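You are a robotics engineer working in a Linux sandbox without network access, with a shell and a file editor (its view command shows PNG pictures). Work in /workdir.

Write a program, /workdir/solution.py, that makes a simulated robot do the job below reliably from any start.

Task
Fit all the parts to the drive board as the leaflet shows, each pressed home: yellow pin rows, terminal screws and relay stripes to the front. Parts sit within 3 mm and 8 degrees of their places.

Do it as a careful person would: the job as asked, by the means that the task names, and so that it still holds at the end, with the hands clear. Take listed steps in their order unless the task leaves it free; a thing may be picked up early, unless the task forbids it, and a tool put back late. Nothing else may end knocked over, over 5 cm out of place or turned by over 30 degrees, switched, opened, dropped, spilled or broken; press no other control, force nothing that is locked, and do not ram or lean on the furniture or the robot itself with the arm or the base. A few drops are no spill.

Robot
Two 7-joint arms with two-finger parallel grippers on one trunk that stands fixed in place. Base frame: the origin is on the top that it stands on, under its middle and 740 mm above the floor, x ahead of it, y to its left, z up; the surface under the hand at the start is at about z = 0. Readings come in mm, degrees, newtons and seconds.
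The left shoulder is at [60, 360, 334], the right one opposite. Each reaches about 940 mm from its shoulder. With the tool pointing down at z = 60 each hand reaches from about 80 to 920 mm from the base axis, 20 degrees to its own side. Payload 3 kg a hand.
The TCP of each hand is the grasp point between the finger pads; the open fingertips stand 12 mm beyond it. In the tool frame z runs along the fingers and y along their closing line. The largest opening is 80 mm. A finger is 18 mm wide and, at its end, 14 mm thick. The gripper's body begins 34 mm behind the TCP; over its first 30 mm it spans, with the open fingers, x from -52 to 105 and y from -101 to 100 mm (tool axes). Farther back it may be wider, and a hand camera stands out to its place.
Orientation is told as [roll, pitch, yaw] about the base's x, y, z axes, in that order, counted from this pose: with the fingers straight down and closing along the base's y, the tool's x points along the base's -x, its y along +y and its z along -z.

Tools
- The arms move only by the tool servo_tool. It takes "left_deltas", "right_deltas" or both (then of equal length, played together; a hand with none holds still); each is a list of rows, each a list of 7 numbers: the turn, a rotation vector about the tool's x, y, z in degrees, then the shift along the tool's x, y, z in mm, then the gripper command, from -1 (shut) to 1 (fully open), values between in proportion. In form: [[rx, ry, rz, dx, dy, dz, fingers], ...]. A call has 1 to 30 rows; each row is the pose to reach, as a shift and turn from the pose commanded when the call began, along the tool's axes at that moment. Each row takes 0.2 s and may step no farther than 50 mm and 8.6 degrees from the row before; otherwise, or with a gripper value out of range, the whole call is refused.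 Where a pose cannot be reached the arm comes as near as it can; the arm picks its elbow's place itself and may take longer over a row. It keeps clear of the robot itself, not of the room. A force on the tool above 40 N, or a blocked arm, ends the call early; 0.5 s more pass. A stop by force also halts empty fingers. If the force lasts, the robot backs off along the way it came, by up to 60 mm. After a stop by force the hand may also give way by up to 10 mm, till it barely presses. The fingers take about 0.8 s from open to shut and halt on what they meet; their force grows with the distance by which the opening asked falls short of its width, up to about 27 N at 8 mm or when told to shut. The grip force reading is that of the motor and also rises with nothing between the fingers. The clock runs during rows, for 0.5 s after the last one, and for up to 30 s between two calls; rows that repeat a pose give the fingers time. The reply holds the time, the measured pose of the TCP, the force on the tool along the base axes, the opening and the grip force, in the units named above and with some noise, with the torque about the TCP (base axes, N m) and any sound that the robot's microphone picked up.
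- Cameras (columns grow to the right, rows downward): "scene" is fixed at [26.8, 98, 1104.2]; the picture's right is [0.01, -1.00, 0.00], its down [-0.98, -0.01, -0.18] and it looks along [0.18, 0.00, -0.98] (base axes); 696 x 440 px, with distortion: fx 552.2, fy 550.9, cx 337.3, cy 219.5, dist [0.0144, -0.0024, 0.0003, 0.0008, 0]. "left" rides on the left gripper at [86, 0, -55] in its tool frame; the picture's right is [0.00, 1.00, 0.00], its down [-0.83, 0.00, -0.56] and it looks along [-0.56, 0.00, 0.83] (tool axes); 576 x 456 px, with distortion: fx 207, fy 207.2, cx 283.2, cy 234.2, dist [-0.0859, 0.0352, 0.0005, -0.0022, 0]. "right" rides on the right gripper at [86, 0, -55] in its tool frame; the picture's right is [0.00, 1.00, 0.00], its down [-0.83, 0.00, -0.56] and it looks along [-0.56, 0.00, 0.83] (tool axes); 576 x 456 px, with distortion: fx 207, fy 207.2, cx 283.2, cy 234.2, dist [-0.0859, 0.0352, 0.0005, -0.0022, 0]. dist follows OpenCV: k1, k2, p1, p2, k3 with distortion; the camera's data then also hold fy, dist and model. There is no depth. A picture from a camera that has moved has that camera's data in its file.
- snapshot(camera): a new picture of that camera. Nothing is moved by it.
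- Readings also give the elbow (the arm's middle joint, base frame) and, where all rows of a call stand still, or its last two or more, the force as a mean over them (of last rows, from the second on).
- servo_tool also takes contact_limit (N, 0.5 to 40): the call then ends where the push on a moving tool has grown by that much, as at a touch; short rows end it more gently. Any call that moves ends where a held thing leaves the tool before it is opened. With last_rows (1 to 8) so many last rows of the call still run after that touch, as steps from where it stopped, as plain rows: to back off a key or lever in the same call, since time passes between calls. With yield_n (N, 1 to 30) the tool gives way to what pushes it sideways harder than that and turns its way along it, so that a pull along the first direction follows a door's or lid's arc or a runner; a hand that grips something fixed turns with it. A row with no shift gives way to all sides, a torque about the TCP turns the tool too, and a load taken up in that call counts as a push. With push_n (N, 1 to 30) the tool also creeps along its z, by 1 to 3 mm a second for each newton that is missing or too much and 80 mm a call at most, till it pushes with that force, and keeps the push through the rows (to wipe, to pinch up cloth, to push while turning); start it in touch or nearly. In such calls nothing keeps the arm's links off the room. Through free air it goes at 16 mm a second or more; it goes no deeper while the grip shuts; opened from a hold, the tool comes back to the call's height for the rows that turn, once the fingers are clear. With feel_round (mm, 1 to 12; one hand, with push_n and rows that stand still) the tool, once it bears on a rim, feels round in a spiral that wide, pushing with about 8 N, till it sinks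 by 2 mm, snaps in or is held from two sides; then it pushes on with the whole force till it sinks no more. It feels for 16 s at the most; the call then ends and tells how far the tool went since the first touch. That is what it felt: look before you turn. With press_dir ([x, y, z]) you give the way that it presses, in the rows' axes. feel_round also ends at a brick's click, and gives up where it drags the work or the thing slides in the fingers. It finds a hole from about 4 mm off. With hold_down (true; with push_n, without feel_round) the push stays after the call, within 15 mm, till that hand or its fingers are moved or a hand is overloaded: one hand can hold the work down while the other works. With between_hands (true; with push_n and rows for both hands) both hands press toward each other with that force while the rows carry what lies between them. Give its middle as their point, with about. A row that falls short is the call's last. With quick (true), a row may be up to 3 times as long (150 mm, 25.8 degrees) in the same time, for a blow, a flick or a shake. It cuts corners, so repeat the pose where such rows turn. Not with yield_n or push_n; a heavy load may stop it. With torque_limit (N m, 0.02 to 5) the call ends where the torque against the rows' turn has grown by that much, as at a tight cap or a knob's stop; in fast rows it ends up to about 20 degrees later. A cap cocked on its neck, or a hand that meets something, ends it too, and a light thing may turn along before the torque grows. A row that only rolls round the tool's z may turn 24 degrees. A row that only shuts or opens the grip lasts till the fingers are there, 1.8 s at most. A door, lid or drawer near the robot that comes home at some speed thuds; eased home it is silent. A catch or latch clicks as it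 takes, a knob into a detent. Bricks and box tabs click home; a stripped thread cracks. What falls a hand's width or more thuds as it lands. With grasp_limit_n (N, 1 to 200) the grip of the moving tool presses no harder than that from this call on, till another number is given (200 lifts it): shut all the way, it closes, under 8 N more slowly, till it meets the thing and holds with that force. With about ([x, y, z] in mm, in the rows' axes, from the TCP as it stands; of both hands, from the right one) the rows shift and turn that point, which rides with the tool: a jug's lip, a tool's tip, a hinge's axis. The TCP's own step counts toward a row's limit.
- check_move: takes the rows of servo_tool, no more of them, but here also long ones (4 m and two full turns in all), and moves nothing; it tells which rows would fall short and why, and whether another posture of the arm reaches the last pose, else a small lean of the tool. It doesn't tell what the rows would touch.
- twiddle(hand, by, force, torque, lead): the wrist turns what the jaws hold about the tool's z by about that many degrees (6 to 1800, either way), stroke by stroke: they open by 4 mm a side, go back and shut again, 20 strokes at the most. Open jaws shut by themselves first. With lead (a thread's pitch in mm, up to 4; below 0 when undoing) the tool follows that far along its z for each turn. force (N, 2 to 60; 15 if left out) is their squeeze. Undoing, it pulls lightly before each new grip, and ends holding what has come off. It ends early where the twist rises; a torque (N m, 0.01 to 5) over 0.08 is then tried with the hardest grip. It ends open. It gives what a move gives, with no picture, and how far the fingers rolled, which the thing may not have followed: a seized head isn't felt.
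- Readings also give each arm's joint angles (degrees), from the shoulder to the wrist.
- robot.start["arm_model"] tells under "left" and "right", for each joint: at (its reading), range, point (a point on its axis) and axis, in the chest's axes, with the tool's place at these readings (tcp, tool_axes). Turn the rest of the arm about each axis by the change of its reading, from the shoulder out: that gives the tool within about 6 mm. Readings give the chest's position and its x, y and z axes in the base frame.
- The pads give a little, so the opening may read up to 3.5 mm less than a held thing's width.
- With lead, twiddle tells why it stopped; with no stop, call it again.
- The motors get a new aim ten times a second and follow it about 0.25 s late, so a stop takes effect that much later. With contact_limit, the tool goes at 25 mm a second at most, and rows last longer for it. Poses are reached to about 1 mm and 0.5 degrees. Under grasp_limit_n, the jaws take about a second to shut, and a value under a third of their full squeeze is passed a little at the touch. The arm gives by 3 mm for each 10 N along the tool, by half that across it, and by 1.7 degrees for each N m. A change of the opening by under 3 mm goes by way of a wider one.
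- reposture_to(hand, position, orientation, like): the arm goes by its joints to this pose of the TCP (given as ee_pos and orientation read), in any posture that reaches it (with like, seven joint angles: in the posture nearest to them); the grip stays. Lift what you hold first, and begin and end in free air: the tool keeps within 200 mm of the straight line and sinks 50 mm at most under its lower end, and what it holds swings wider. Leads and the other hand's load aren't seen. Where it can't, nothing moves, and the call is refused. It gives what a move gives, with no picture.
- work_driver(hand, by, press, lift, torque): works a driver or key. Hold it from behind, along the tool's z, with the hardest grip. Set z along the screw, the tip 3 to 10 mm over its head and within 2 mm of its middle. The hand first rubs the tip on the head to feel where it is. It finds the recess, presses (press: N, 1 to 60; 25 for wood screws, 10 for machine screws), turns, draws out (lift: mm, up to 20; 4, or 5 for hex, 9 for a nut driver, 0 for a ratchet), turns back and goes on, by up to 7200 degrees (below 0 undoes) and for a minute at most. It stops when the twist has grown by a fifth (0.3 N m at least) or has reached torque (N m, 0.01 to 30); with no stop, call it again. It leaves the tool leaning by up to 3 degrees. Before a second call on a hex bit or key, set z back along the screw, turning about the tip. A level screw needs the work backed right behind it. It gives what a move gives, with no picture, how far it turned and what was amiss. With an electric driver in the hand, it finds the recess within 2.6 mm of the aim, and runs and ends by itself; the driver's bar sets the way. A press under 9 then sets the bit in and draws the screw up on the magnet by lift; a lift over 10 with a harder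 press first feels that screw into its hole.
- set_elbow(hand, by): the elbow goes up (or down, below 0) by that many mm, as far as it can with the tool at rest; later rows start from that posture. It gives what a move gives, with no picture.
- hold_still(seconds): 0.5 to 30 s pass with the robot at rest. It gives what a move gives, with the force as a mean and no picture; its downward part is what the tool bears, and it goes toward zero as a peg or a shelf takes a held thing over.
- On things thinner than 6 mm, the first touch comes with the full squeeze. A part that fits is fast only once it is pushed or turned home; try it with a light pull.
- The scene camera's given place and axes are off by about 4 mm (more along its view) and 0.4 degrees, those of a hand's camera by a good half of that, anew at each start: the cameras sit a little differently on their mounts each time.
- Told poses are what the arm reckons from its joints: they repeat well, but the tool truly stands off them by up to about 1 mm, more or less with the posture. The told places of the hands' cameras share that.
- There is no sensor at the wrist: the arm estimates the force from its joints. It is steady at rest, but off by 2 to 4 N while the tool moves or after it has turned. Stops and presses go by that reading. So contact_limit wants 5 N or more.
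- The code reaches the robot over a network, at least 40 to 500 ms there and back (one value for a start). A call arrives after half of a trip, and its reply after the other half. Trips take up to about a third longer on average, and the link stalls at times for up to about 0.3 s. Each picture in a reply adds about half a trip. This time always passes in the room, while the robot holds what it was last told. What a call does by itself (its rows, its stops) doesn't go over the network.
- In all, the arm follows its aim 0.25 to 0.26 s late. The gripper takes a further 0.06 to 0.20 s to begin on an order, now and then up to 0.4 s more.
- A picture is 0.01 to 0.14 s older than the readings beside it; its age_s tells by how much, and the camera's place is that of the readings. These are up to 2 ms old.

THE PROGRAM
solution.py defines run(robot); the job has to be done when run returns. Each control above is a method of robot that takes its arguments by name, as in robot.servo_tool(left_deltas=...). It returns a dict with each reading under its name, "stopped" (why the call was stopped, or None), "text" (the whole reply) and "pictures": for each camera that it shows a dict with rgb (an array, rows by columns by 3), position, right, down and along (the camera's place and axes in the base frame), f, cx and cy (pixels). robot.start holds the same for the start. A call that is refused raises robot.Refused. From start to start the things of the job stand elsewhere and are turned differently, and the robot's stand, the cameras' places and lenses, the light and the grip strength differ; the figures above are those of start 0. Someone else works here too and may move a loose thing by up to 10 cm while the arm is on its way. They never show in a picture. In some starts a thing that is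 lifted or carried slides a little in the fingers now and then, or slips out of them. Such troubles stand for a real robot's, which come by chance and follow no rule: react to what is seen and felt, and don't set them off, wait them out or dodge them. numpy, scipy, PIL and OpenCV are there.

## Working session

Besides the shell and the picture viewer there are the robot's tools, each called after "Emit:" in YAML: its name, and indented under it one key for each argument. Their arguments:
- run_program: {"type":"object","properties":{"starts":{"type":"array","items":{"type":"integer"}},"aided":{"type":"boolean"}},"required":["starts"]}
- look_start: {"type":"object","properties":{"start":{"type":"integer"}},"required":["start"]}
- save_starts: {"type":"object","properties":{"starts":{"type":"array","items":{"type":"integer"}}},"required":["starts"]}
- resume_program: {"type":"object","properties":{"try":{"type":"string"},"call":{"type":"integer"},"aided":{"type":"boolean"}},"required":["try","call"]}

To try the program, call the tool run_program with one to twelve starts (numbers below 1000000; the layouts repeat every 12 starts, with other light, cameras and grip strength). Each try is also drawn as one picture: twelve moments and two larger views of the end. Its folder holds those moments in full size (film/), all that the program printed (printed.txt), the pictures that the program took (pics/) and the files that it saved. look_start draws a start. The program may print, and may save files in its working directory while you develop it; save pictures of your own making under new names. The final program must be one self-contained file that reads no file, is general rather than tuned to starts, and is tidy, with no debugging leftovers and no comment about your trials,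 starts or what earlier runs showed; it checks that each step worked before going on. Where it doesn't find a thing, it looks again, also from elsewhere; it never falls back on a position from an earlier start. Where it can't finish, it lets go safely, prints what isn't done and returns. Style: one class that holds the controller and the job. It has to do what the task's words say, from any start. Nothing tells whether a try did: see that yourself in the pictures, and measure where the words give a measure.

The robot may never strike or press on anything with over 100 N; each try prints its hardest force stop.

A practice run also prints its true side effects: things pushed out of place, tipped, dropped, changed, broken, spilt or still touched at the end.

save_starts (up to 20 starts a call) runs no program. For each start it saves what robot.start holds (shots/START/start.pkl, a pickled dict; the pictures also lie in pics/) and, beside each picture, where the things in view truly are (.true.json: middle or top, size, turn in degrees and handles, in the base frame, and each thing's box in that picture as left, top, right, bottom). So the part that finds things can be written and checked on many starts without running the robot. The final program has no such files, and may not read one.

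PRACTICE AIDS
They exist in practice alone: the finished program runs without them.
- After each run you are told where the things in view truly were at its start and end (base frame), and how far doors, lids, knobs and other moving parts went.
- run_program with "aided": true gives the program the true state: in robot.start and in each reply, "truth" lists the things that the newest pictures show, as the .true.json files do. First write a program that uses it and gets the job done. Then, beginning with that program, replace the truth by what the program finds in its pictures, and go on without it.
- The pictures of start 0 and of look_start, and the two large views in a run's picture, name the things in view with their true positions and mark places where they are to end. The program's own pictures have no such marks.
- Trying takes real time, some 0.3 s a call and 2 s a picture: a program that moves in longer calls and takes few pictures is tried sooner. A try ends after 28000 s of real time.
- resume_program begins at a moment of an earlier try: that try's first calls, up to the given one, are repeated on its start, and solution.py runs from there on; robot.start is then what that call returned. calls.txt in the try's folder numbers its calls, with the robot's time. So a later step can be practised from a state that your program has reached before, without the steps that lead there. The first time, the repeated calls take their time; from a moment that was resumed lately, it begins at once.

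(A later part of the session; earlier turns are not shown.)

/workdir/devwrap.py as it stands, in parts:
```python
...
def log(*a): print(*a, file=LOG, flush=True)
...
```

```bash
cd /workdir && grep -v '^  #' runs/016_start0/log.txt | cut -c1-170 | head -75
```

```text
CAL left [-0.   0.  -0.9] [-0.  -0.1  0. ] [-1.2 -1.1  2.5] [-0.1  0.3  0.1] [319.7 140.4  21.5] [  0.    0.  -90.1]
CAL right [ 0.7 -0.5 -0.5] [-0.1 -0.1  0. ] [-0.9 -0.2  5.1] [-0.1 -0.1  0.2] [319.7 140.4  21.5] [  0.    0.  -90.1]
SETBACK no camera can get a view
SETBACK no camera can get a view
STOCK green terminal plug [213.9 157.6   5.8]
STOCK green terminal plug [ 255.4 -166.8    8.8]
STOCK green terminal plug [149.4 107.2   9.3]
STOCK blue processor module [225.  228.7  19.9]
STOCK purple gyro module [415.6 500.9  10.8]
STOCK blue blade fuse [476.  -53.1   1.3]
STOCK yellow blade fuse [416.7  45.8   0.5]
STOCK orange terminal plug [ 185.3 -166.2    8.8]
STOCK white radio module [194.1 423.7   5.5]
STOCK red blade fuse [ 290.3 -274.1    0.9]
STOCK black relay [428.3 -64.8  21.3]
STOCK black relay [ 426.2 -243.7   16.1]
STOCK red driver module [417.6  19.1   7.4]
STOCK red driver module [441.  451.3  15.9]
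STOCK red driver module [444.3 360.2   9.9]
FILL white radio module 42 -42
SETBACK the right arm finds no way there
FIT white radio module e1.3 c1.5 r0.76 rest [194.2 423.5   5.4] [-69.6   0. ] TRUE [194.0, 424.0, 6.0] -70.0 0
PLAN left x c12.7 w3.3 width 30.0 G [ 0.   1.9 19.4] [40 2.8 s101]>[40 0.8 s27] skew-15 @[168 -40   0] t0
AGAIN  d [0.1 0.3 0.1] r [-0.8  0.   0.9] e1.3 c1.7 [194.  423.8   5.4] [-70.8   0. ] TRUE [194.0, 424.0, 6.0] -70.0 0
LOWERED -0.3
AGAIN held d [-0.8  0.  -1.1] r [-0.1  1.7  0.1] e1.0 c0.9 [168.7 -38.4  36.6] [-45.2   1.6] TRUE [169.0, -39.0, 37.0] -46.0 1
LOWERED 0.3
FIT white radio module e0.9 c1.6 r0.76 rest [169.8 -39.2   6.3] [-46.2   0. ] TRUE [170.0, -39.0, 6.0] -46.0 0
PLAN left y c2.3 w1.7 width 20.3 G [ 0.1  0.  19.1] [5 0.0 s13]>[5 0.4 s48] SOCKET
AGAIN  d [-0.1 -0.4 -0. ] r [ 0.1  0.  -0.7] e0.8 c1.6 [169.5 -39.5   6.3] [-45.6   0. ] TRUE [170.0, -39.0, 6.0] -46.0 0
LOWERED 0.2
AGAIN held d [0.1 0.1 0.1] r [0. 1. 0.] e1.0 c1.4 [277.6  98.4  59.8] [-90.3   0.8] TRUE [278.0, 98.0, 60.0] -90.0 0
OFFSET [-0.  -0.3  0.1] 12
PUSH 10 17
SETBACK the left arm stopped: stopped in row 4 (left hand): the force on the tool passed its limit at 40 N (the readings are from after the stop); the commanded pose is n
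SETBACK the left arm stopped: stopped in row 4 (left hand): the force on the tool passed its limit at 44 N (the readings are from after the stop); the commanded pose is n
STOCK green terminal plug [213.9 157.6   5.8]
STOCK green terminal plug [ 255.4 -166.8    8.8]
STOCK green terminal plug [149.4 107.2   9.3]
STOCK blue processor module [225.  228.7  19.9]
STOCK purple gyro module [415.6 500.9  10.8]
STOCK blue blade fuse [476.  -53.1   1.3]
STOCK yellow blade fuse [416.7  45.8   0.5]
STOCK orange terminal plug [ 185.3 -166.2    8.8]
STOCK red blade fuse [ 290.3 -274.1    0.9]
STOCK black relay [428.3 -64.8  21.3]
STOCK black relay [ 426.2 -243.7   16.1]
STOCK red driver module [417.6  19.1   7.4]
STOCK red driver module [441.  451.3  15.9]
STOCK red driver module [444.3 360.2   9.9]
STOCK white radio module [275.6  97.7  36.7]
FIT white radio module e1.2 c1.7 r0.71  [276.2  97.6  36.4] [-88.8  16.4] TRUE [276.0, 97.0, 37.0] -89.0 17
PLAN right y c2.2 w1.6 width 20.3 G [-0.1  0.  19. ] [16 0.1 s19]>[5 0.5 s13] SOCKET
AGAIN  d [ 0.9  0.8 -0.2] r [ 0.  -0.4 -1.5] e1.2 c1.6 [275.4  96.7  36.4] [-87.3  16.4] TRUE [276.0, 97.0, 37.0] -89.0 17
LOWERED -0.3
AGAIN held d [ 0.2 -0.1  0.2] r [-0.  -1.1  0. ] e0.5 c1.3 [277.5  98.4  60.5] [-90.   1.] TRUE [278.0, 98.0, 61.0] -90.0 1
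OFFSET [ 0.3 -0.2  0.1] 7
PUSH 10 17
SETBACK the right arm stopped: stopped in row 3 (right hand): the force on the tool passed its limit at 40 N (the readings are from after the stop); the commanded pose is
AGAIN held d [0.1 0.3 0.1] r [ 0.  -0.1  0. ] e0.9 c1.3 [267.4  97.2  65. ] [-88.8  16.5] TRUE [267.0, 97.0, 66.0] -89.0 16
LOWERED 0.5
FIT white radio module e1.6 c1.7 r0.74  [275.6  98.3  37.2] [-88.9  14.3] TRUE [276.0, 98.0, 37.0] -89.0 15
PLAN right y c2.2 w1.7 width 20.3 G [ 0.1  0.  19.1] [15 0.1 s19]>[5 0.4 s15] SOCKET
AGAIN  d [-0.3  0.6  0.1] r [-0.  -0.2  0.8] e1.2 c1.4 [276.2  98.1  37.2] [-89.7  14.3] TRUE [276.0, 98.0, 37.0] -89.0 15
LOWERED -0.6
AGAIN held d [0.2 0.2 0.3] r [-0.   0.9  0.1] e0.8 c1.2 [277.2  98.5  60. ] [-90.3   0.9] TRUE [277.0, 98.0, 60.0] -90.0 2
OFFSET [ 0.6 -0.2  0.1] 12
PUSH 10 17
PUSHED 7.8
AGAIN held d [-0.3 -0.  -0.4] r [-0.  -0.9  0. ] e0.7 c1.1 [278.5  98.6  30.1] [-90.3   0.9] TRUE [278.0, 99.0, 30.0] -90.0 1
FIT white radio module e1.0 c1.7 r0.80 rest [278.   98.3  29.7] [-90.   0.] TRUE [278.0, 98.0, 30.0] -90.0 1
PRESS
LOWERED -1.0
PUSH 11 26
PUSHED 4.0
```

View /workdir/runs/016_start0/film.png

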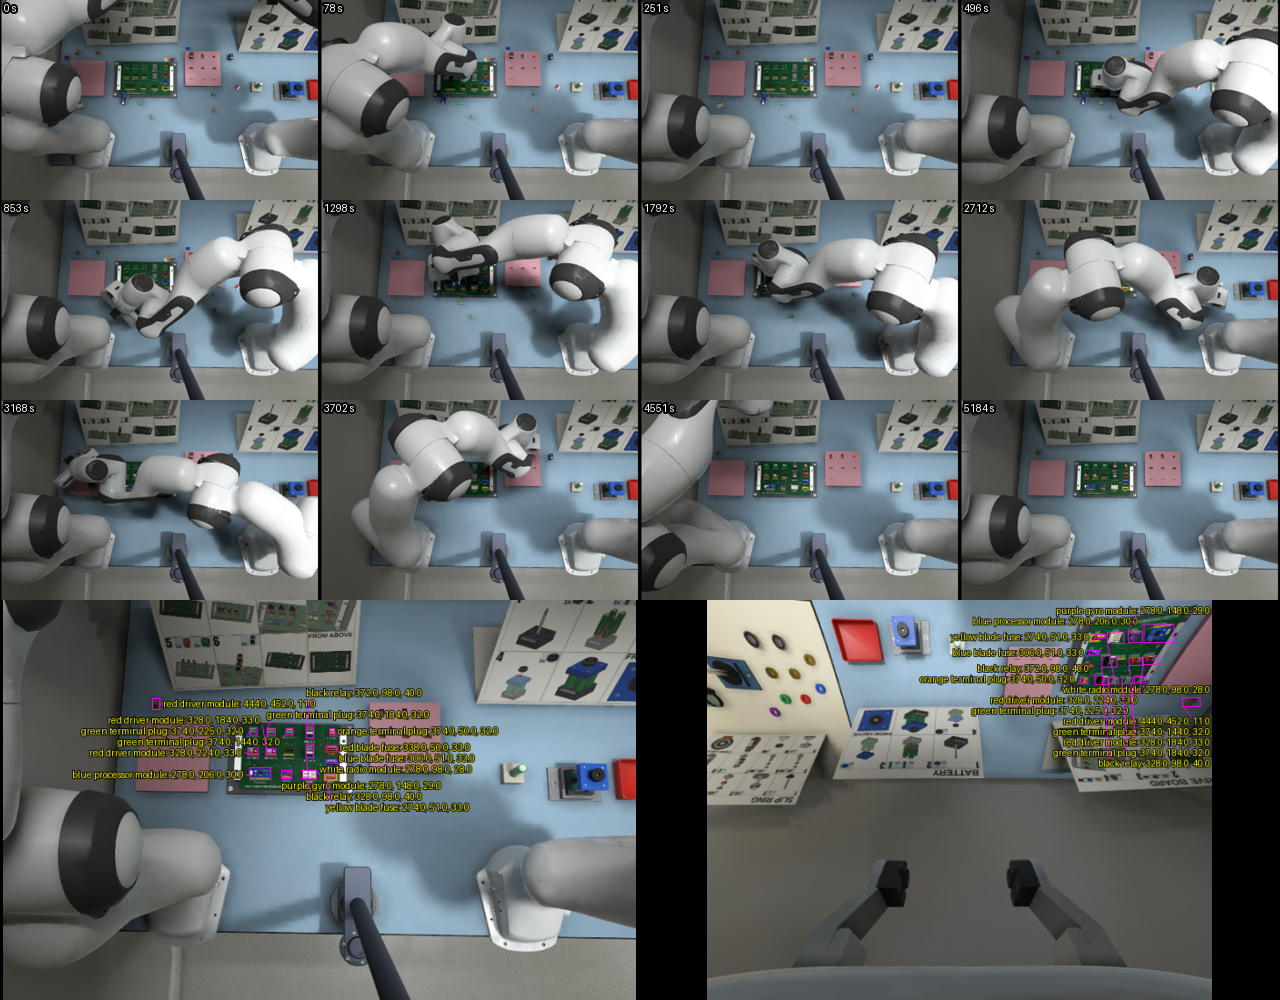

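```bash
cd /workdir && cat > lg.py <<'EOF'
# compact log viewer: lg.py DIR from to   (call numbers)
import sys,re
d,a,b=sys.argv[1],int(sys.argv[2]),int(sys.argv[3]); n=0
for l in open('/workdir/runs/%s/log.txt'%d):
    m=re.match(r'  #(\d+)',l)
    if m: n=int(m[1])
    if a<=n<=b:
        if m and len(sys.argv)<5: l=re.sub(r' \[[-\d, ]+\] dq \S+','',l); l=re.sub(r' t [\d.]+ \d+ \d+','',l)
        print(l.replace(', ',' ').replace('servo ','').strip()[:230])
EOF
grep -n -B1 'PUSH 1' runs/016_start0/log.txt | grep -o '#[0-9]*' | head -5 | tr '\n' ' '; grep -o 'stopped in row.*' runs/016_start0/log.txt | sort | uniq | cut -c1-400; N=$(grep -B1 'PUSH 1' runs/016_start0/log.txt | grep -o '#[0-9]*' | head -1 | tr -d '#'); python3 lg.py 016_start0 $((N-12)) $((N+5))
```

```text
#161 #194 #222 #352 #505 stopped in row 10 (left hand): the force on the tool changed by as much as was asked; the commanded pose now lies on the row's line, as far along as the tool got t 608.6 461 123 
stopped in row 11 (left hand): the force on the tool changed by as much as was asked; the commanded pose now lies on the row's line, as far along as the tool got t 4778.1 3511 963 
stopped in row 3 (right hand): the force on the tool passed its limit at 40 N (the readings are from after the stop); the commanded pose is now the measured one
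stopped in row 3 (right hand): the force on the tool passed its limit at 40 N (the readings are from after the stop); the commanded pose is now the measured one t 417.6 312 99 
stopped in row 3 (right hand): the held thing left the tool; the commanded pose is now the measured one
stopped in row 3 (right hand): the held thing left the tool; the commanded pose is now the measured one t 1927.6 1543 467 
stopped in row 4 (left hand): the force on the tool passed its limit at 40 N (the readings are from after the stop); the commanded pose is now the measured one
stopped in row 4 (left hand): the force on the tool passed its limit at 40 N (the readings are from after the stop); the commanded pose is now the measured one t 353.5 263 87 
stopped in row 4 (left hand): the force on the tool passed its limit at 44 N (the readings are from after the stop); the commanded pose is now the measured one
stopped in row 4 (left hand): the force on the tool passed its limit at 44 N (the readings are from after the stop); the commanded pose is now the measured one t 356.3 265 87 
stopped in row 5 (right hand): the held thing left the tool; the commanded pose is now the measured one
stopped in row 5 (right hand): the held thing left the tool; the commanded pose is now the measured one t 2061.7 1634 500 
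stopped in row 5 (right hand): the held thing left the tool; the commanded pose is now the measured one t 777.2 593 150 
stopped in row 5 (right hand): the held thing left the tool; the commanded pose is now the measured one t 831.0 638 164 
#150 l 28 [139.1 -67.1 60.9] [-15.3 -33.6 -164.0] F [-2.0 -3.0 4.1] w 0.0 14.2
#151 l 2 [132.4 -67.5 60.8] [-14.0 -37.0 -176.2] F [-3.6 -4.2 3.2] w 0.0 14.4
FIT white radio module e0.9 c1.6 r0.76 rest [169.8 -39.2   6.3] [-46.2   0. ] TRUE [170.0 -39.0 6.0] -46.0 0
PLAN left y c2.3 w1.7 width 20.3 G [ 0.1  0.  19.1] [5 0.0 s13]>[5 0.4 s48] SOCKET
#153 l 25 [170.3 -39.0 49.5] [0.0 5.4 -46.1] F [-1.1 -3.3 2.7] w 31.1 0.1
AGAIN  d [-0.1 -0.4 -0. ] r [ 0.1  0.  -0.7] e0.8 c1.6 [169.5 -39.5   6.3] [-45.6   0. ] TRUE [170.0 -39.0 6.0] -46.0 0
#155 l 11 [169.8 -39.0 19.9] [0.0 5.3 -46.1] F [-0.1 1.5 0.9] w 31.1 0.0
LOWERED 0.2
#156 l 1 [169.8 -38.9 19.9] [0.0 5.3 -46.1] F [-0.2 1.3 1.0] w 19.4 26.7
#157 l 6 [169.6 -39.0 49.7] [-0.1 5.3 -46.1] F [0.1 1.6 -1.3] w 19.4 26.4
#158 l 8 [277.7 98.6 73.5] [-0.2 5.0 -90.3] F [0.9 0.4 -0.1] w 19.4 27.2
AGAIN held d [0.1 0.1 0.1] r [0. 1. 0.] e1.0 c1.4 [277.6  98.4  59.8] [-90.3   0.8] TRUE [278.0 98.0 60.0] -90.0 0
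OFFSET [-0.  -0.3  0.1] 12
#160 l 4 [277.6 99.3 53.9] [-0.1 4.2 -90.2] F [-1.3 0.0 1.0] w 19.4 26.9
#161 l 4 [277.9 97.8 51.0] [-0.1 4.1 -90.2] F [0.2 -0.4 0.7] w 19.4 27.6
PUSH 10 17
#162 l 10 [277.8 97.8 47.9] [0.0 4.1 -90.2] F [-2.3 4.0 11.0] w 19.4 26.6
#163 l 6 [277.9 98.4 45.3] [-0.1 4.2 -90.2] F [-3.1 3.8 10.9] w 19.4 26.7
#164 l 6 [277.8 98.4 43.4] [0.1 4.3 -89.6] F [-0.6 3.7 11.9] w 19.4 27.1  {'heard': 'snap'}
#165 l 5 [277.9 98.3 42.9] [0.0 4.3 -89.7] F [-1.2 0.3 0.9] w 19.7 27.0 stopped in row 4 (left hand): the force on the tool passed its limit at 40 N (the readings are from after the stop); the commanded pose is now the measured on
SETBACK the left arm stopped: stopped in row 4 (left hand): the force on the tool passed its limit at 40 N (the readings are from after the stop); the commanded pose is now the measured one
#166 l 4 [277.9 98.3 42.9] [0.0 4.3 -89.7] F [-0.8 0.2 0.5] w 19.7 27.0
```

```bash
cd /workdir && cat > pu.py <<'EOF'
# pushes in a run: z, Fz per call
import sys,re
for d in sys.argv[1:]:
    on=False; name=''; last=None
    for l in open('/workdir/runs/%s/log.txt'%d):
        m=re.match(r'  #(\d+) servo (\w) (\d+) (\[.*?\]) (\[.*?\]) .* F (\[.*?\]) w',l)
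        if l.startswith('FILL '): name=l[5:16]
        if m: last='%.1f:%.0f'%(eval(m[4])[2],eval(m[6])[2])+('*' if 'snap' in l else '')+('STOP' if 'stopped' in l else ''); n=m[1]; o=eval(m[5])
        if l.startswith('PUSH '): on=True; s='#%s %s %s t%.0f %s'%(n,name,l.split()[2],max(abs(o[0]),abs(o[1])),last)
        elif on and m: s+=' '+last
        elif on: print(s); on=False
        elif 'heard' in l: print('   other',l[:8],name,l[l.index('{'):].strip())
EOF
python3 pu.py 016_start0 | awk '{k=$2$3$4; c[k]++; if (c[k]<=5 || /\*/ || /other/) print}'; echo; python3 pu.py 016_start1 | awk '{k=$2$3$4; c[k]++; if (c[k]<=3 || /\*/ || /other/) print}'
```

```text
#161 white radio 17 t4 51.0:1 47.9:11 45.3:11 43.4:12* 42.9:1STOP
   other   #190 s white radio {'heard': 'pop'}
#194 white radio 17 t6 50.7:-0 47.7:5 45.5:13 43.4:9* 42.9:1STOP
   other   #200 s white radio {'heard': 'pop'}
#222 white radio 17 t4 50.4:2 47.4:9 45.8:14 43.8:12* 43.0:16 42.6:20 42.6:6
#242 white radio 26 t0 49.7:3 48.0:17 47.6:28 47.3:28 46.9:29 46.0:27 45.7:31 46.0:11
#258 white radio 26 t0 49.9:2 46.0:12 45.8:25 45.8:28 45.8:28 46.0:11
#352 purple gyro 17 t11 51.5:-1 48.0:6 44.6:8* 43.8:14 43.8:19 43.8:1
#505 blue proces 17 t11 49.6:-2 47.0:7 46.2:11 45.9:14 44.3:15 44.2:14 43.8:16 43.9:5
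#516 blue proces 17 t12 47.1:-0 41.9:-1 39.4:8 39.1:16 39.0:16 39.0:20 39.2:4
#540 blue proces 17 t2 52.2:3 49.4:9 48.7:14 46.8:15 46.4:19 44.7:15* 44.3:20 44.4:9
#562 blue proces 26 t0 50.4:-0 45.9:8 45.3:22 45.3:24 45.2:26 45.2:28 45.4:9
#583 blue proces 26 t0 49.2:1 45.5:11 45.3:22 45.2:27 45.2:26 45.2:27 45.1:29 45.3:10
#599 blue proces 26 t0 49.2:2 45.5:11 45.3:25 45.2:29 45.4:10
#612 blue proces 26 t0 49.0:1 45.4:12 45.2:23 45.1:26 45.1:29 45.2:11
#636 red driver  17 t27 58.4:-2 55.2:2 53.4:8 50.3:6* 49.8:10 49.7:15 49.7:3
#662 red driver  26 t0 60.9:2 57.6:16 56.7:22 56.2:24 56.1:29 56.2:10
#676 red driver  26 t0 60.1:-2 56.2:9 56.1:19 56.0:25 56.2:9
#689 red driver  26 t0 60.8:1 56.5:9 56.3:23 56.2:28 56.4:11
#702 red driver  26 t0 60.2:1 56.5:10 56.3:22 56.2:27 56.1:26 56.1:28 56.1:12
#752 red driver  26 t0 60.7:1 55.6:6 55.3:19 55.2:24 55.1:28 55.2:13
#801 red driver  17 t21 57.9:1 54.6:6 52.7:11 49.8:11* 49.4:17 49.4:17 49.0:19 49.0:9
#1038 yellow blad 17 t36 51.0:1 48.5:6 46.4:13 44.3:11* 43.4:16 42.9:18 42.9:18 42.5:15 41.5:16 40.5:17 39.2:18 39.3:5
#1158 blue blade  17 t55 48.0:-0 45.5:8 44.5:7 43.4:11 41.2:7* 40.2:14 39.3:15 39.3:15 38.4:16 38.1:20 38.2:7
#1192 blue blade  26 t0 57.5:-1 54.9:18 54.7:26 55.1:4
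#1314 red blade f 17 t47 51.0:1 48.6:9 46.8:13 44.7:10* 43.8:13 43.6:17 42.2:17 42.2:16 41.3:18 40.4:18 40.5:6
#1342 red blade f 26 t0 57.5:0 54.7:17 54.3:26 54.2:28 54.7:6
#1368 orange term 17 t0 53.8:2 50.4:7 48.4:11 44.5:10* 44.4:16 44.3:19 44.3:8
#1385 orange term 26 t0 56.5:-0 53.9:19 53.8:25 53.8:27 54.0:6
#1666 green termi 17 t30 56.7:-1 53.4:1 51.7:9 50.9:12 50.5:13 47.4:10* 47.0:12 46.9:15 46.9:17 46.9:8
#1689 green termi 26 t0 56.7:3 53.8:13 53.6:22 53.5:28 53.5:28 53.5:30 53.6:13
#1716 green termi 17 t6 56.2:1 51.8:5 50.1:11 49.0:12 45.3:11* 45.1:18 45.1:18 45.1:21 45.1:9
#1737 green termi 26 t0 56.2:1 53.7:15 53.6:23 53.6:27 53.6:24 53.5:28 53.6:11
#1766 green termi 17 t1 54.4:-1 51.0:6 49.1:11 46.7:9 44.9:14* 44.9:17 44.9:3
#1783 green termi 26 t1 56.7:-1 54.1:17 54.0:23 53.9:29 54.3:2
#1797 black relay 17 t0 59.4:-2 54.8:4 52.6:9 51.8:13 51.4:15 51.3:16 51.3:2
#1819 black relay 26 t0 75.8:0 71.9:12 69.5:21* 69.4:26 69.4:28 69.5:5
#1848 black relay 17 t11 77.0:1 72.1:6 70.3:12 69.4:16 67.2:14 66.3:14* 65.2:17 65.2:20 65.2:5
#1930 blue proces 26 t0 49.5:-0 45.0:10 44.9:23 44.9:25 44.8:25 44.8:27 45.0:11

#139 white radio 17 t2 49.2:0 46.9:10 45.6:13 43.2:14* 43.2:17 43.2:18 43.2:5
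#156 white radio 26 t0 51.5:-1 48.8:13 48.3:23 47.9:24 46.7:24 46.6:26 46.8:6
#171 white radio 26 t0 50.9:-0 46.5:10 46.4:23 46.3:27 46.5:9
#197 purple gyro 17 t3 48.1:-0 44.6:4 43.2:12 43.2:17 42.4:18 40.8:1
#281 blue proces 17 t10 50.1:1 47.6:8 46.9:14 46.6:16 45.2:17 43.1:14* 42.1:16 42.1:17 41.9:19 41.9:8
#301 blue proces 26 t0 49.3:1 46.6:16 46.4:22 46.2:27 46.4:10
#340 red driver  17 t9 56.4:1 53.0:8 49.8:9* 49.0:17 48.9:18 48.9:4
#362 red driver  26 t0 60.1:-1 58.2:13 57.3:20 57.1:24 57.1:24 57.1:26 57.2:11
#439 red driver  17 t10 57.8:2 54.7:8 50.8:10* 49.7:15 49.3:21 49.4:2
#460 red driver  26 t0 60.3:-1 57.9:18 57.4:24 56.3:22 56.0:27 56.2:2
#478 red driver  26 t0 60.9:2 56.1:15 56.0:27 55.9:33 56.2:5
#584 red driver  17 t51 61.6:-0 58.6:5 56.6:10 54.7:9* 53.6:14 53.5:15 53.1:18 53.1:5
#669 yellow blad 17 t50 51.6:-2 48.4:1 47.0:7 46.0:10 43.2:8* 42.8:12 41.8:14 41.4:14 41.0:17 41.1:5
#802 blue blade  17 t41 48.4:-0 45.4:8 44.4:11 41.6:9* 40.3:13 40.0:17 40.1:3
#825 blue blade  26 t0 57.3:0 55.4:22 55.3:24 55.2:30 55.6:4
#864 red blade f 17 t46 51.6:1 48.5:6 46.6:11 44.4:10* 43.4:12 41.9:15 40.3:15 40.4:5
#888 red blade f 26 t0 58.3:2 55.6:19 55.4:28 55.4:28 55.2:31 55.5:7
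#918 orange term 17 t2 55.2:2 51.9:7 48.4:10 46.1:11* 45.9:19 46.0:8
#951 orange term 26 t0 57.4:0 54.7:17 54.5:25 54.4:27 54.6:8
#1024 green termi 17 t4 56.4:0 53.7:7 52.6:10 49.7:10 48.1:12* 47.9:16 47.9:17 47.9:19 47.9:8
#1043 green termi 26 t0 56.5:1 54.8:15 54.7:23 54.6:27 54.7:11
#1060 green termi 17 t1 53.9:0 50.9:5 49.2:11 46.3:11 44.9:13* 44.9:16 44.8:18 44.8:10
#1078 green termi 26 t0 56.1:2 55.0:18 54.9:24 54.8:28 54.9:13
#1139 green termi 17 t1 55.5:-0 51.3:7 49.4:11 47.8:10 45.3:11* 45.1:16 45.1:20 45.1:3
#1160 green termi 26 t0 57.3:1 54.7:19 54.6:27 54.5:30 54.7:6
#1194 black relay 17 t0 60.8:-1 56.4:2 53.8:9 53.2:13 52.5:16 50.4:13 49.2:13* 48.4:16 48.4:16 48.4:5
#1220 black relay 26 t0 72.9:1 70.3:18 70.3:26 70.3:31 70.3:6
#1327 black relay 17 t11 74.2:-0 68.7:-0 62.9:1 60.1:9 60.1:2
#1566 black relay 17 t1 59.2:0 55.6:6 53.8:10 52.9:14 52.2:17 52.1:17 52.1:7
```

```bash
cd /workdir && cat > lt.py <<'EOF'
# text-only log: lt.py DIR [from to]
import sys,re
d=sys.argv[1]; a,b=(int(sys.argv[2]),int(sys.argv[3])) if len(sys.argv)>2 else (0,1e9); n=0; prev=None; c=0
for l in open('/workdir/runs/%s/log.txt'%d):
    m=re.match(r'  #(\d+)',l)
    if m: n=int(m[1]); continue
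    if not a<=n<=b or l.startswith(('STOCK','PUSH ','OFFSET','CAL')) or (l.startswith('LOWERED') and float(l.split()[1])<1): continue
    l=re.sub(r' +',' ',l.replace(', ',' ').replace('.0 ',' ').replace('.0]',']').replace('[ ','[')).strip()[:150]
    if l==prev: continue
    print(n,l); prev=l
EOF
python3 lt.py 016_start0 259 1300 | grep -v 'PRESS\|PUSHED [34]\|stands -' | head -120
```

```text
264 SETBACK no camera can get a view
264 UNFILLED white radio module
264 FILL purple gyro module -8 -42
269 FIT purple gyro module e1 c1.3 r0.76 rest [415.9 500.5 4.3] [83. 0.] TRUE [417 501 5] 83 0
269 PLAN left y c5 w1.9 width 17.8 G [-1.5 0. 19.7] [-10 0.9 s25]>[-10 0.8 s90] SOCKET
280 AGAIN d [-2. -0.1 0.4] r [0. -0. 0.1] e0.9 c0.8 [416.3 502.5 4.3] [82.9 0. ] TRUE [417 501 5] 83 0
291 SETBACK the left arm did not move: it found no way there; nothing moved
299 AGAIN held d [-1.2 0.2 -1.5] r [0. -0.1 0. ] e1 c0.3 [416. 501. 35.5] [83. 0.1] TRUE [417 501 35] 83 0
301 LOWERED 2.1
314 FIT purple gyro module e0.9 c1 r0.71 rest [416.2 501.2 5.6] [82.3 0. ] TRUE [417 501 5] 83 0
314 PLAN left y c4.9 w1.9 width 17.8 G [-1.5 0. 19.7] [-10 1.1 s26]>[-10 0.8 s90] SOCKET
314 SETBACK the left arm finds no way there
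329 FIT purple gyro module e0.9 c1.1 r0.74 rest [416.3 501.1 5.6] [82.6 0. ] TRUE [417 501 5] 83 0
329 PLAN left y c5 w1.9 width 17.8 G [-1.5 0. 19.7] [-10 1 s25]>[-10 0.8 s97] SOCKET
338 AGAIN d [0.4 0.1 -0.1] r [-0. 0. -0.1] e0.8 c0.9 [416.2 500.6 5.6] [82.7 0. ] TRUE [417 501 5] 83 0
349 AGAIN held d [-0. 0.1 -0. ] r [0. 1.4 -0. ] e1.6 c0.9 [277.9 149.4 59.6] [-90.1 1. ] TRUE [278 149 59] -90 0
357 PUSHED 7.7
357 AGAIN held d [0. 0. 0.] r [0. -1.7 -0. ] e0.8 c1.2 [278. 148.7 29.1] [-90.4 1.6] TRUE [278 148 29] -90 1
374 FIT purple gyro module e0.9 c1.3 r0.67 rest [277.8 148.3 28.9] [-91.2 0. ] TRUE [278 148 29] -90 1
374 SETBACK no camera can get a view
374 UNFILLED purple gyro module
374 FILL blue processor module -66 -42
383 FIT blue processor module e1.4 c1 r0.50 [224.7 228.6 19.7] [-19. 4.7] TRUE [225 228 20] -19 5
383 PLAN right y c2.1 w1.6 width 25.4 G [-0.2 0. 19.3] [-1 0 s16]>[-5 0.4 s13] SOCKET
388 AGAIN d [0.1 0.3 0. ] r [-0. 0. -0.1] e0.9 c0.9 [224.7 228.3 19.7] [-18.9 4.7] TRUE [225 228 20] -19 5
392 SETBACK the right arm stopped: stopped in row 5 (right hand): the held thing left the tool; the commanded pose is now the measured one
410 FIT blue processor module e1.4 c1.1 r0.50 [223.4 229.8 18.9] [-22.1 5.1] TRUE [224 230 20] -22 5
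410 PLAN right y c2.1 w1.6 width 25.4 G [-0.2 0. 19.3] [-2 0 s15]>[-5 0.4 s13] SOCKET
412 AGAIN d [-0.1 0.2 -0. ] r [0. 0. 0.3] e0.9 c0.9 [223.2 229.6 18.9] [-22.4 5.1] TRUE [224 230 20] -22 5
416 SETBACK the right arm stopped: stopped in row 5 (right hand): the held thing left the tool; the commanded pose is now the measured one
438 FIT blue processor module e0.8 c1.3 r0.90 rest [198.8 210.5 5.7] [-42.7 176.7] TRUE [199 210 5] -42 175
446 FIT blue processor module e0.8 c1 r0.81 rest [198.8 210.4 6.2] [-42.9 176.7] TRUE [199 210 5] -42 175
446 PLAN right y c21.3 w3.1 width 25.2 G [15. 0. -8.2] [-18 2 s14]>[70 4.6 s145] @[339 339 39] t95
451 AGAIN d [2.1 0.2 -0.7] r [-0.2 0. -0.6] e0.9 c1.4 [200.4 208.7 6.2] [-42.3 176.7] TRUE [199 210 5] -42 175
460 AGAIN held d [0.5 0.2 0.7] r [-0.1 -1.4 -0.1] e1.6 c1.6 [344.9 345.1 69.2] [46.8 96.4] TRUE [345 346 71] 51 96
472 FIT blue processor module e0.3 c-0.8 r-226.75 [329.8 312.6 29.3] [-175.9 101.4] TRUE [325 310 12] -153 38
472 SETBACK the blue processor module is not where it was seen
492 FIT blue processor module e1.3 c1 r0.44 [324.3 310.3 11.8] [-153. 38.2] TRUE [325 310 12] -153 38
492 PLAN right x c6.4 w3.1 width 45.6 G [-0.3 -13.3 18.4] [28 1.1 s17]>[-10 2.2 s16] SOCKET
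497 AGAIN d [-0.5 0.9 -0.3] r [-0.4 -0. 0.7] e0.9 c0.5 [325.4 310.2 11.8] [-153.8 38.2] TRUE [325 310 12] -153 38
502 AGAIN held d [-0.3 0.1 -0.4] r [0. 0.8 -0. ] e1.2 c0.2 [278.1 206.5 61.3] [-90.1 0.7] TRUE [279 206 62] -90 1
512 PUSHED 5.8
512 AGAIN held d [-1. 0. -1.4] r [-0.1 1.2 0.1] e0.7 c0.1 [277.9 206.5 33.8] [-90. 1.] TRUE [278 207 34] -90 3
522 PUSHED 8.1
522 AGAIN held d [-0.5 -0. -0.8] r [-0.1 -2.4 0.1] e1.3 c0.4 [280.6 207.2 30.3] [-90. 2.7] TRUE [280 207 31] -90 2
530 FIT blue processor module e1.2 c1.1 r0.43 rest [280.8 207.1 30.7] [-90.3 0. ] TRUE [281 207 31] -90 0
530 PLAN right y c2.1 w1.8 width 25.4 G [0.7 0. 19.9] [-0 0.1 s13]>[0 0.2 s13] SOCKET
532 AGAIN d [1.1 0.1 0. ] r [0. -0. -0.3] e1 c1.1 [280.7 206. 30.7] [-90. 0.] TRUE [281 207 31] -90 0
537 AGAIN held d [0.7 -0.4 0.8] r [-0.1 -1.7 0. ] e0.9 c1 [277. 205.6 60.2] [-90.2 1.7] TRUE [277 206 60] -90 1
547 PUSHED 7.9
547 AGAIN held d [0.7 0.5 0.8] r [-0. -1.1 0.1] e0.7 c1 [278.1 207.4 29.4] [-90.3 1.5] TRUE [278 207 31] -90 1
555 FIT blue processor module e1.1 c1.1 r0.37 rest [277.8 206.9 30.8] [-90.2 0. ] TRUE [278 207 31] -90 0
568 PUSHED 5.2
580 FIT blue processor module e1.1 c1.1 r0.36 rest [278.1 206.7 29.6] [-90.1 0. ] TRUE [278 207 30] -90 1
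596 FIT blue processor module e1.2 c1.1 r0.39 rest [277.9 206.7 30. ] [-89.7 0. ] TRUE [278 206 30] -90 0
609 FIT blue processor module e1.1 c1.2 r0.35 rest [277.8 206.7 29.9] [-90.1 0. ] TRUE [278 206 30] -90 0
618 UNFILLED blue processor module
618 FILL red driver module -84 8
623 FIT red driver module e1.5 c1 r0.28 rest [444.5 360.1 10.6] [20.4 0. ] TRUE [445 360 11] 20 0
623 PLAN right y c3.4 w2 width 9 G [-8.1 0. 26.3] [-25 0.4 s17]>[-25 1 s17] SOCKET
625 AGAIN d [-0.2 0.1 0.1] r [-0. -0. -0.] e0.9 c1 [444.7 360.3 10.6] [20.5 0. ] TRUE [445 360 11] 20 0
633 AGAIN held d [0.5 -0.2 0.6] r [-0. 2. -0.] e1.6 c0.7 [328.2 225.3 64.1] [-90.2 2. ] TRUE [328 225 65] -90 1
642 PUSHED 8.7
642 AGAIN held d [-0.2 -0.1 -0.2] r [-0. -0. -0.] e0.6 c-0.2 [327.7 224.9 33.6] [-89.8 0.3] TRUE [328 224 35] -90 3
650 FIT red driver module e1 c1.3 r0.46 rest [328.2 224. 34.5] [-89. 0.] TRUE [328 224 35] -90 1
659 FIT blue processor module e1.2 c1.1 r0.39 rest [278.2 206.8 30.1] [-89.9 0. ] TRUE [278 206 30] -90 0
673 FIT red driver module e0.9 c0.8 r0.27 [327.8 224.2 33.5] [-89.5 4.7] TRUE [328 224 33] -90 5
686 FIT red driver module e1.1 c0.9 r0.25 rest [328. 224.9 33.6] [-91. 0.] TRUE [328 224 33] -90 5
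699 FIT red driver module e1.2 c0.9 r0.28 [327.5 224.5 32.9] [-90.6 6. ] TRUE [328 224 33] -90 5
714 FIT red driver module e1.3 c0.7 r0.26 rest [417.9 19.2 11.3] [132.5 0. ] TRUE [418 19 11] 131 0
720 FIT yellow blade fuse e1.7 c1.8 r0.00 rest [417.3 45.2 2.5] [43. 86.3] TRUE [417 45 2] 43 87
720 SETBACK there is no way to take up the red driver module
734 FIT red driver module e1.4 c0.9 r0.20 rest [441.3 452.3 10.7] [-8.6 0. ] TRUE [442 452 11] -8 0
734 SETBACK there is no way to take up the red driver module
749 FIT red driver module e1.1 c0.9 r0.23 rest [327.8 224.6 32.8] [-91.9 0. ] TRUE [328 224 33] -90 2
757 PUSHED 5.6
763 FIT red driver module e1.1 c0.7 r0.37 rest [418.3 18.8 10.6] [131.4 0. ] TRUE [418 19 11] 131 0
763 SETBACK there is no way to take up the red driver module
781 FIT red driver module e1.1 c0.8 r0.31 rest [441.6 452. 10.6] [-7.2 0. ] TRUE [442 452 11] -8 0
781 SETBACK there is no way to take up the red driver module
781 UNFILLED red driver module
781 FILL red driver module -44 8
791 FIT red driver module e1 c0.7 r0.19 rest [418.7 18.5 11.1] [130.1 0. ] TRUE [418 19 11] 131 0
791 PLAN right y c3.4 w2.5 width 9 G [7.6 0. 26.1] [20 0.7 s15]>[20 0.2 s16] SOCKET
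793 AGAIN d [-0.5 0. -0.2] r [0.1 -0. -0.3] e1.3 c0.8 [418.3 18.9 11.1] [130.4 0. ] TRUE [418 19 11] 131 0
798 AGAIN held d [-0.1 -0.2 -0.1] r [0. -0.5 -0. ] e0.7 c0.5 [327.7 185.2 65.8] [-90.2 0.2] TRUE [328 185 66] -90 1
808 PUSHED 8.9
808 AGAIN held d [-0.4 0.1 -0.5] r [-0. -0.6 0. ] e0.5 c0.1 [328. 184.5 34.6] [-90.3 0.1] TRUE [328 184 34] -90 1
816 FIT red driver module e1.1 c0.7 r0.24 rest [328. 184.3 34.2] [-90.3 0. ] TRUE [328 184 35] -90 1
825 FIT red driver module e1.1 c0.8 r0.20 rest [328.2 224.1 32.3] [-90.3 0. ] TRUE [328 224 33] -90 0
835 PUSHED 5.2
841 FIT red driver module e1.3 c0.9 r0.14 rest [327.8 184.1 32.8] [-90.1 0. ] TRUE [328 184 33] -90 0
848 PUSHED 5.2
854 FIT red driver module e1.2 c0.7 r0.17 rest [327.9 184.6 32.1] [-90. 0.] TRUE [328 184 33] -90 0
864 PUSHED 5.5
870 FIT red driver module e1.1 c0.7 r0.16 rest [327.6 184.6 32.5] [-90.2 0. ] TRUE [328 184 33] -90 0
878 PUSHED 5.3
884 FIT red driver module e1.1 c0.8 r0.26 rest [327.8 184.1 32.6] [-90.4 0. ] TRUE [328 184 33] -90 0
884 PLAN right x c6.8 w5 width 9 G [-2. -5.2 33.3] [10 1.1 s12]>[10 0.7 s12] SOCKET
886 AGAIN d [-0.3 0.5 -0.1] r [-0.1 0. 0.8] e1 c0.6 [328.5 224.6 32.3] [-91.1 0. ] TRUE [328 224 33] -90 0
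890 SETBACK the right arm stopped: stopped in row 3 (right hand): the held thing left the tool; the commanded pose is now the measured one
900 SETBACK no camera can get a view
916 FIT red driver module e1.3 c0.9 r0.17 rest [441.4 452.3 11.5] [-8.3 0. ] TRUE [442 452 11] -8 0
916 PLAN left x c10.7 w1.7 width 9 G [-2. 6. 26.5] [-0 0.9 s8]>[-0 0 s10] skew15 @[600 -136 0] t0
916 SETBACK the left arm finds no way there
922 PUSHED 5.5
923 UNFILLED red driver module
923 FILL red driver module -4 8
923 SETBACK no camera can get a view
932 FIT red driver module e1.6 c0.9 r0.21 rest [441.2 452.3 10.6] [-8. 0.] TRUE [442 452 11] -8 0
932 PLAN left x c6.8 w1.7 width 9 G [-2. 6. 26.5] [0 0.9 s8]>[-0 0 s10] skew15 @[600 -136 0] t0
932 SETBACK the left arm finds no way there
938 FIT red driver module e1.3 c1 r0.32 rest [327.8 184.4 32.3] [-90.4 0. ] TRUE [328 184 33] -90 0
938 PLAN right x c1.7 w1.4 width 9 G [-2. 2.8 25.2] [-5 0 s13]>[-5 0 s13] SOCKET
943 AGAIN d [-0.3 -0.2 0. ] r [-0.1 0. -0.8] e0.9 c0.7 [328. 184.3 32.3] [-89.6 0. ] TRUE [328 184 33] -90 0
947 SETBACK the right arm stopped: stopped in row 5 (right hand): the held thing left the tool; the commanded pose is now the measured one
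955 SETBACK no camera can get a view
965 FIT red driver module e1.8 c1 r0.35 rest [441.7 451.6 10.4] [-7.8 0. ] TRUE [442 452 11] -8 0
965 PLAN left x c6.4 w1.4 width 9 G [-2. 3.2 24.6] [5 0.7 s64]>[5 0 s18] skew15 @[328 -72 14] t0
972 AGAIN d [-0.8 0.3 -0.1] r [0. -0. -0.3] e1.1 c0.8 [441.3 452.4 10.4] [-7.4 0. ] TRUE [442 452 11] -8 0
```

```bash
cd /workdir && python3 lt.py 016_start0 973 1900 | grep -v 'PRESS\|PUSHED\|stands -\|no camera' | cut -c1-135 | head -90; python3 lg.py 016_start0 387 393
```

```text
976 SETBACK the left arm finds no way there
978 AGAIN held d [0.3 0. 0.4] r [-0. 2.4 0. ] e1.2 c-0 [441.4 451.8 40.2] [7.2 2.4] TRUE [442 451 42] 6 0
982 SETBACK the left arm finds no way there
982 SETBACK the left arm finds no way to its parking place
982 SETBACK the left arm finds no way there
982 SETBACK the left arm finds no way to its parking place
982 SETBACK the left arm finds no way there
993 FIT red driver module e1.6 c0.7 r0.31 rest [441.3 451.5 10.7] [5.8 0. ] TRUE [442 451 11] 6 0
993 PLAN left x c2.5 w1.4 width 9 G [-2. 5.2 24.5] [5 0.1 s80]>[5 0.1 s38] SOCKET
993 SETBACK the left arm finds no way there
993 UNFILLED red driver module
993 FILL yellow blade fuse 90 -46
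993 PLAN left x c15.6 w3.8 width 18.5 G [0. 12.6 20.5] [19 2.5 s14]>[19 0.4 s78] skew15 @[360 385 16] t86
998 AGAIN d [-0.3 0.1 -0.1] r [0.1 -0. -0.4] e1.5 c1.7 [416.9 45.3 2.5] [43.4 86.3] TRUE [417 45 2] 43 87
1006 AGAIN held d [-1.6 -0.3 -2.6] r [0. -0.7 0. ] e1 c1.8 [360.9 379.3 48.1] [-0.2 87.2] TRUE [361 380 47] -2 87
1008 LOWERED 1.4
1022 FIT yellow blade fuse e1.5 c1.9 r0.00 rest [360.6 379.5 15.7] [177.2 86.3] TRUE [361 380 16] -3 87
1022 PLAN right x c7.1 w4 width 18.5 G [-0. -12.8 20.6] [51 1.7 s26]>[-35 1.4 s13] SOCKET
1027 AGAIN d [-0.5 0.8 -0.6] r [-0.5 -0. 0.4] e1.5 c1.7 [361.4 378.7 15.7] [176.6 86.3] TRUE [361 380 16] -3 87
1035 AGAIN held d [-0.5 0.2 -0.6] r [-0.1 0.4 0. ] e1.5 c1 [273.8 50.5 64.4] [90. 0.5] TRUE [272 51 65] -90 1
1049 AGAIN held d [-2.3 -0. -3. ] r [-0. 0.1 0. ] e1.1 c-0.6 [274.6 50.2 33. ] [89.4 0.3] TRUE [274 51 33] -90 1
1057 FIT yellow blade fuse e1.9 c1.3 r0.00 rest [274.2 50.4 33. ] [89. 0.] TRUE [274 51 33] -90 1
1063 FIT yellow blade fuse e1.6 c1.3 r0.00 rest [274.5 50.2 33.1] [90.3 0. ] TRUE [274 51 33] -90 1
1069 FIT yellow blade fuse e1.8 c1.3 r0.00 rest [274.1 50.3 33.2] [-90. 0.] TRUE [274 51 33] -90 1
1075 FIT yellow blade fuse e1.6 c1.2 r0.00 rest [274.2 50.4 32.9] [89.6 0. ] TRUE [274 51 33] -90 1
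1081 FIT yellow blade fuse e2 c1.2 r0.00 rest [274.3 50.5 33.3] [-89.8 0. ] TRUE [274 51 33] -90 1
1087 FIT yellow blade fuse e2.3 c1.4 r0.00 rest [274.2 50.8 33.1] [-89.4 0. ] TRUE [274 51 33] -90 1
1093 FIT yellow blade fuse e2.1 c1.4 r0.00 rest [274. 50.6 33.1] [90.1 0. ] TRUE [274 51 33] -90 1
1099 FIT yellow blade fuse e2.2 c1.3 r0.00 rest [274.1 50.4 33.4] [89.8 0. ] TRUE [274 51 33] -90 1
1099 UNFILLED yellow blade fuse
1099 FILL blue blade fuse 90 -14
1109 FIT blue blade fuse e1.4 c1.7 r0.00 rest [475.9 -53.7 2.1] [86.2 86.3] TRUE [475 -54 2] -94 87
1115 FIT black relay e0.8 c1.6 r0.87 rest [427.2 -65.3 22.6] [-90.1 0. ] TRUE [428 -65 23] -90 0
1119 FIT black relay e1 c1.6 r0.89 rest [427.2 -65. 22.6] [-90.9 0. ] TRUE [428 -65 23] -90 0
1119 PLAN right x c13.6 w2.6 width 18.5 G [-0. -11.6 14.5] [-11 0.8 s12]>[-11 0.4 s23] @[319 399 16] t86
1124 AGAIN d [0.4 0.3 -0.1] r [0.2 0. 0.8] e1 c1.5 [475.5 -53.3 2.1] [85.4 86.3] TRUE [475 -54 2] -94 87
1129 AGAIN held d [-0.1 0. -0.1] r [-0. -1. 0.] e2.1 c0.7 [311.5 391.8 45.9] [135. 87.5] TRUE [312 392 47] -45 87
1141 FIT blue blade fuse e1.3 c1.8 r0.00 rest [312. 392. 15.6] [-46. 86.3] TRUE [312 392 16] -45 87
1141 PLAN right x c8.4 w4.4 width 18.5 G [0. 13.7 17.7] [-31 0.9 s47]>[55 1.8 s94] SOCKET
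1146 AGAIN d [-0.2 -0. 0.1] r [0.2 -0. 0.3] e1.2 c1.3 [312.2 392.1 15.6] [-46.4 86.3] TRUE [312 392 16] -45 87
1155 AGAIN held d [0.1 -0. 0.1] r [-0. -0.1 -0. ] e4.5 c0.1 [305.5 50.6 62.9] [89.8 0.4] TRUE [306 51 64] 90 1
1168 AGAIN held d [0.3 0.1 0.4] r [0. -0.1 0. ] e1.3 c-0 [305. 50.1 30.5] [89.9 0.5] TRUE [306 50 33] 90 3
1183 FIT blue blade fuse e1.5 c1.7 r0.00 rest [305.9 50.6 33.7] [90. 0.] TRUE [306 50 33] 90 1
1189 FIT yellow blade fuse e1.9 c1.4 r0.00 rest [273.6 51. 33.3] [-90.6 0. ] TRUE [274 51 33] -90 1
1196 FILLED blue blade fuse
1196 FILL red blade fuse 90 18
1211 FIT red blade fuse e3 c1.7 r0.00 rest [290.4 -274. 1.8] [140.4 86.3] TRUE [290 -275 2] 140 87
1211 PLAN left x c9.1 w3.5 width 18.5 G [0. 12.7 19.2] [41 2.6 s19]>[-45 1.4 s116] SOCKET
1213 AGAIN d [0.1 0.2 0. ] r [-0.7 0. 0.8] e2.2 c1.1 [290.2 -273.9 1.8] [139.4 86.3] TRUE [290 -275 2] 140 87
1222 SETBACK the left arm did not move: it found no way there; nothing moved
1226 AGAIN held d [0.4 0.1 0.4] r [0. 1.6 -0. ] e1.7 c0.2 [289.7 -273.4 30.6] [140.1 88.1] TRUE [290 -274 31] 140 87
1240 FIT red blade fuse e2.8 c1.7 r0.00 rest [290.4 -273.9 2. ] [140.9 86.3] TRUE [290 -274 2] 141 87
1240 PLAN left x c9 w3.5 width 18.5 G [0. 12.7 19.2] [41 2.5 s20]>[-45 1.4 s116] SOCKET
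1245 AGAIN d [0.1 -0.1 0.1] r [-0.6 0. 0.7] e2.1 c0.7 [290.4 -274. 2. ] [140. 86.3] TRUE [290 -274 2] 141 87
1252 SETBACK the left arm did not move: it found no way there; nothing moved
1255 AGAIN held d [-0.1 0.5 -0.2] r [-0. 1.6 0. ] e1.6 c0.2 [290. -274. 31.3] [140.8 87.7] TRUE [290 -274 31] 140 87
1272 FIT red blade fuse e2.5 c1.7 r0.00 rest [290.5 -273.4 2. ] [140.3 86.3] TRUE [291 -274 2] 140 87
1272 PLAN left x c9 w3.5 width 18.5 G [0. 12.7 19.2] [41 2.5 s19]>[-45 1.4 s116] SOCKET
1278 AGAIN d [0.2 -0.2 0.1] r [-0.6 -0. 0.7] e2.1 c0.7 [290.6 -273.7 2. ] [139.5 86.3] TRUE [291 -274 2] 140 87
1284 SETBACK the left arm did not move: it found no way there; nothing moved
1286 AGAIN held d [0. 0.2 0. ] r [-0. 0.7 0. ] e1.8 c0.2 [290.4 -273.1 31.1] [140.4 87.1] TRUE [290 -273 32] 140 87
1295 FIT red blade fuse e2.2 c1.6 r0.00 rest [290.6 -273.1 2.1] [-40. 86.3] TRUE [290 -274 2] 140 87
1295 PLAN left x c9 w3.5 width 18.5 G [-0. -12.7 19.2] [41 2.4 s19]>[-45 1.4 s116] SOCKET
1301 AGAIN d [0. -0. 0.] r [-0.5 -0. 0.6] e2.2 c0.8 [290.6 -273.2 2.1] [-40.7 86.3] TRUE [290 -274 2] 140 87
1311 AGAIN held d [0.3 0. 0.4] r [-0. 2. 0.] e1.7 c1 [337.2 50.3 62.2] [-90.2 1.9] TRUE [338 50 62] 90 1
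1324 AGAIN held d [-0. 0. 0.] r [0. 0. -0.] e0 c0 [337.1 50.5 29.8] [-90.2 0.2] TRUE [338 50 33] 90 2
1339 FIT red blade fuse e2.3 c1.7 r0.00 rest [337.7 50.3 33.6] [89.6 0. ] TRUE [338 50 33] 90 0
1347 FILLED red blade fuse
1347 FILL orange terminal plug 90 54
1355 FIT orange terminal plug e1.6 c1.7 r0.74 rest [184.8 -166.7 9.7] [57.9 0. ] TRUE [185 -167 10] 58 0
1355 PLAN left x c1.3 w1.2 width 9.8 G [0. 1.7 22.7] [0 0 s15]>[-0 0.1 s8] SOCKET
1357 AGAIN d [-0.1 -0.4 -0. ] r [-0. 0. -0.2] e1.5 c1.6 [185. -166.3 9.7] [58.1 0. ] TRUE [185 -167 10] 58 0
1365 AGAIN held d [-0.7 0. -0.8] r [-0. -0.5 0. ] e2.2 c1.1 [374. 50.8 62.6] [-90.1 0.5] TRUE [374 50 63] -90 0
1374 AGAIN held d [0.4 -0. 0.5] r [-0. 2.1 0. ] e1.5 c1.2 [373.6 50.4 31.6] [-90.1 2. ] TRUE [374 50 32] -90 0
1382 FIT orange terminal plug e1.7 c1.7 r0.76 rest [373. 50.2 32.2] [-91.9 0. ] TRUE [374 50 32] -90 0
1390 FILLED orange terminal plug
1390 FILL green terminal plug -84 54
1403 FIT green terminal plug e0.9 c1.5 r0.76 rest [213.6 157.2 6.4] [84.8 90. ] TRUE [214 157 6] 84 90
1403 PLAN left x c11.6 w1.4 width 14.8 G [-0. -11.2 18.6] [-30 0.6 s212]>[50 1.5 s23] @[169 -55 1] t10
1413 AGAIN d [-0.1 0.5 0.1] r [-0.2 0. -0.3] e1.4 c0.3 [213.8 157.7 6.4] [85.2 90. ] TRUE [214 157 6] 84 90
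1420 SETBACK the left arm did not move: it found no way there; nothing moved
1422 AGAIN held d [-0.4 0.1 -0.5] r [0. -0.2 -0. ] e2.2 c0.7 [214.3 157.6 37.8] [85.1 90.4] TRUE [214 157 37] 85 90
1442 FIT green terminal plug e1.5 c1.6 r0.87 rest [214.1 156.8 5.8] [84.8 90. ] TRUE [214 157 6] 85 90
1446 FIT green terminal plug e1.2 c1.4 r0.84 rest [214.1 156.8 5.9] [84.6 90. ] TRUE [214 157 6] 85 90
1446 PLAN left x c14.3 w1.4 width 14.8 G [-0. -11.2 18.6] [-30 0.7 s210]>[50 1.5 s38] @[265 455 15] t10
1456 AGAIN d [-0.9 0.7 0.5] r [-0.3 0. -0.4] e1.4 c0.3 [215.1 157.4 5.9] [85.1 90. ] TRUE [214 157 6] 85 90
1466 AGAIN held d [-0.4 -0.2 -0.5] r [-0. 0.4 -0. ] e1.1 c1.4 [264.2 455.6 54.9] [44.7 9.4] TRUE [264 456 56] 45 10
1485 FIT green terminal plug e0.9 c1.6 r0.65 rest [265.6 454.4 23.3] [44.9 0. ] TRUE [265 455 24] 45 0
1485 PLAN right x c2.3 w1.4 width 14.8 G [0. 0. 25.4] [30 0.4 s36]>[30 0.5 s21] SOCKET
1490 AGAIN d [-0.1 0.2 -0.1] r [0.2 0. -0.4] e0.6 c1.4 [265.9 454.4 23.3] [45.4 0. ] TRUE [265 455 24] 45 0
#387 repos r 0 [224.1 229.3 94.2] [0.4 -0.2 161.0] F [-0.7 1.5 0.8] w 35.9 0.2
#388 r 2 [223.5 229.4 62.7] [0.4 -0.3 161.1] F [-0.7 -0.5 2.1] w 35.9 0.0
AGAIN  d [0.1 0.3 0. ] r [-0.   0.  -0.1] e0.9 c0.9 [224.7 228.3  19.7] [-18.9   4.7] TRUE [225.0 228.0 20.0] -19.0 5
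#390 r 11 [223.5 229.0 33.1] [0.4 -0.3 161.1] F [0.1 -0.8 -0.6] w 35.9 0.0
LOWERED 0.3
#391 r 1 [223.3 228.9 33.1] [0.5 -0.3 161.0] F [0.2 -2.5 -0.7] w 24.6 27.5
#392 r 6 [223.7 229.8 46.8] [0.4 -0.3 161.1] F [1.6 -0.4 -0.9] w 0.0 21.3 stopped in row 5 (right hand): the held thing left the tool; the commanded pose is now the measured one
SETBACK the right arm stopped: stopped in row 5 (right hand): the held thing left the tool; the commanded pose is now the measured one
#393 r 4 [223.6 229.6 46.8] [0.4 -0.3 161.1] F [-0.1 0.0 -0.7] w 0.0 21.5
```

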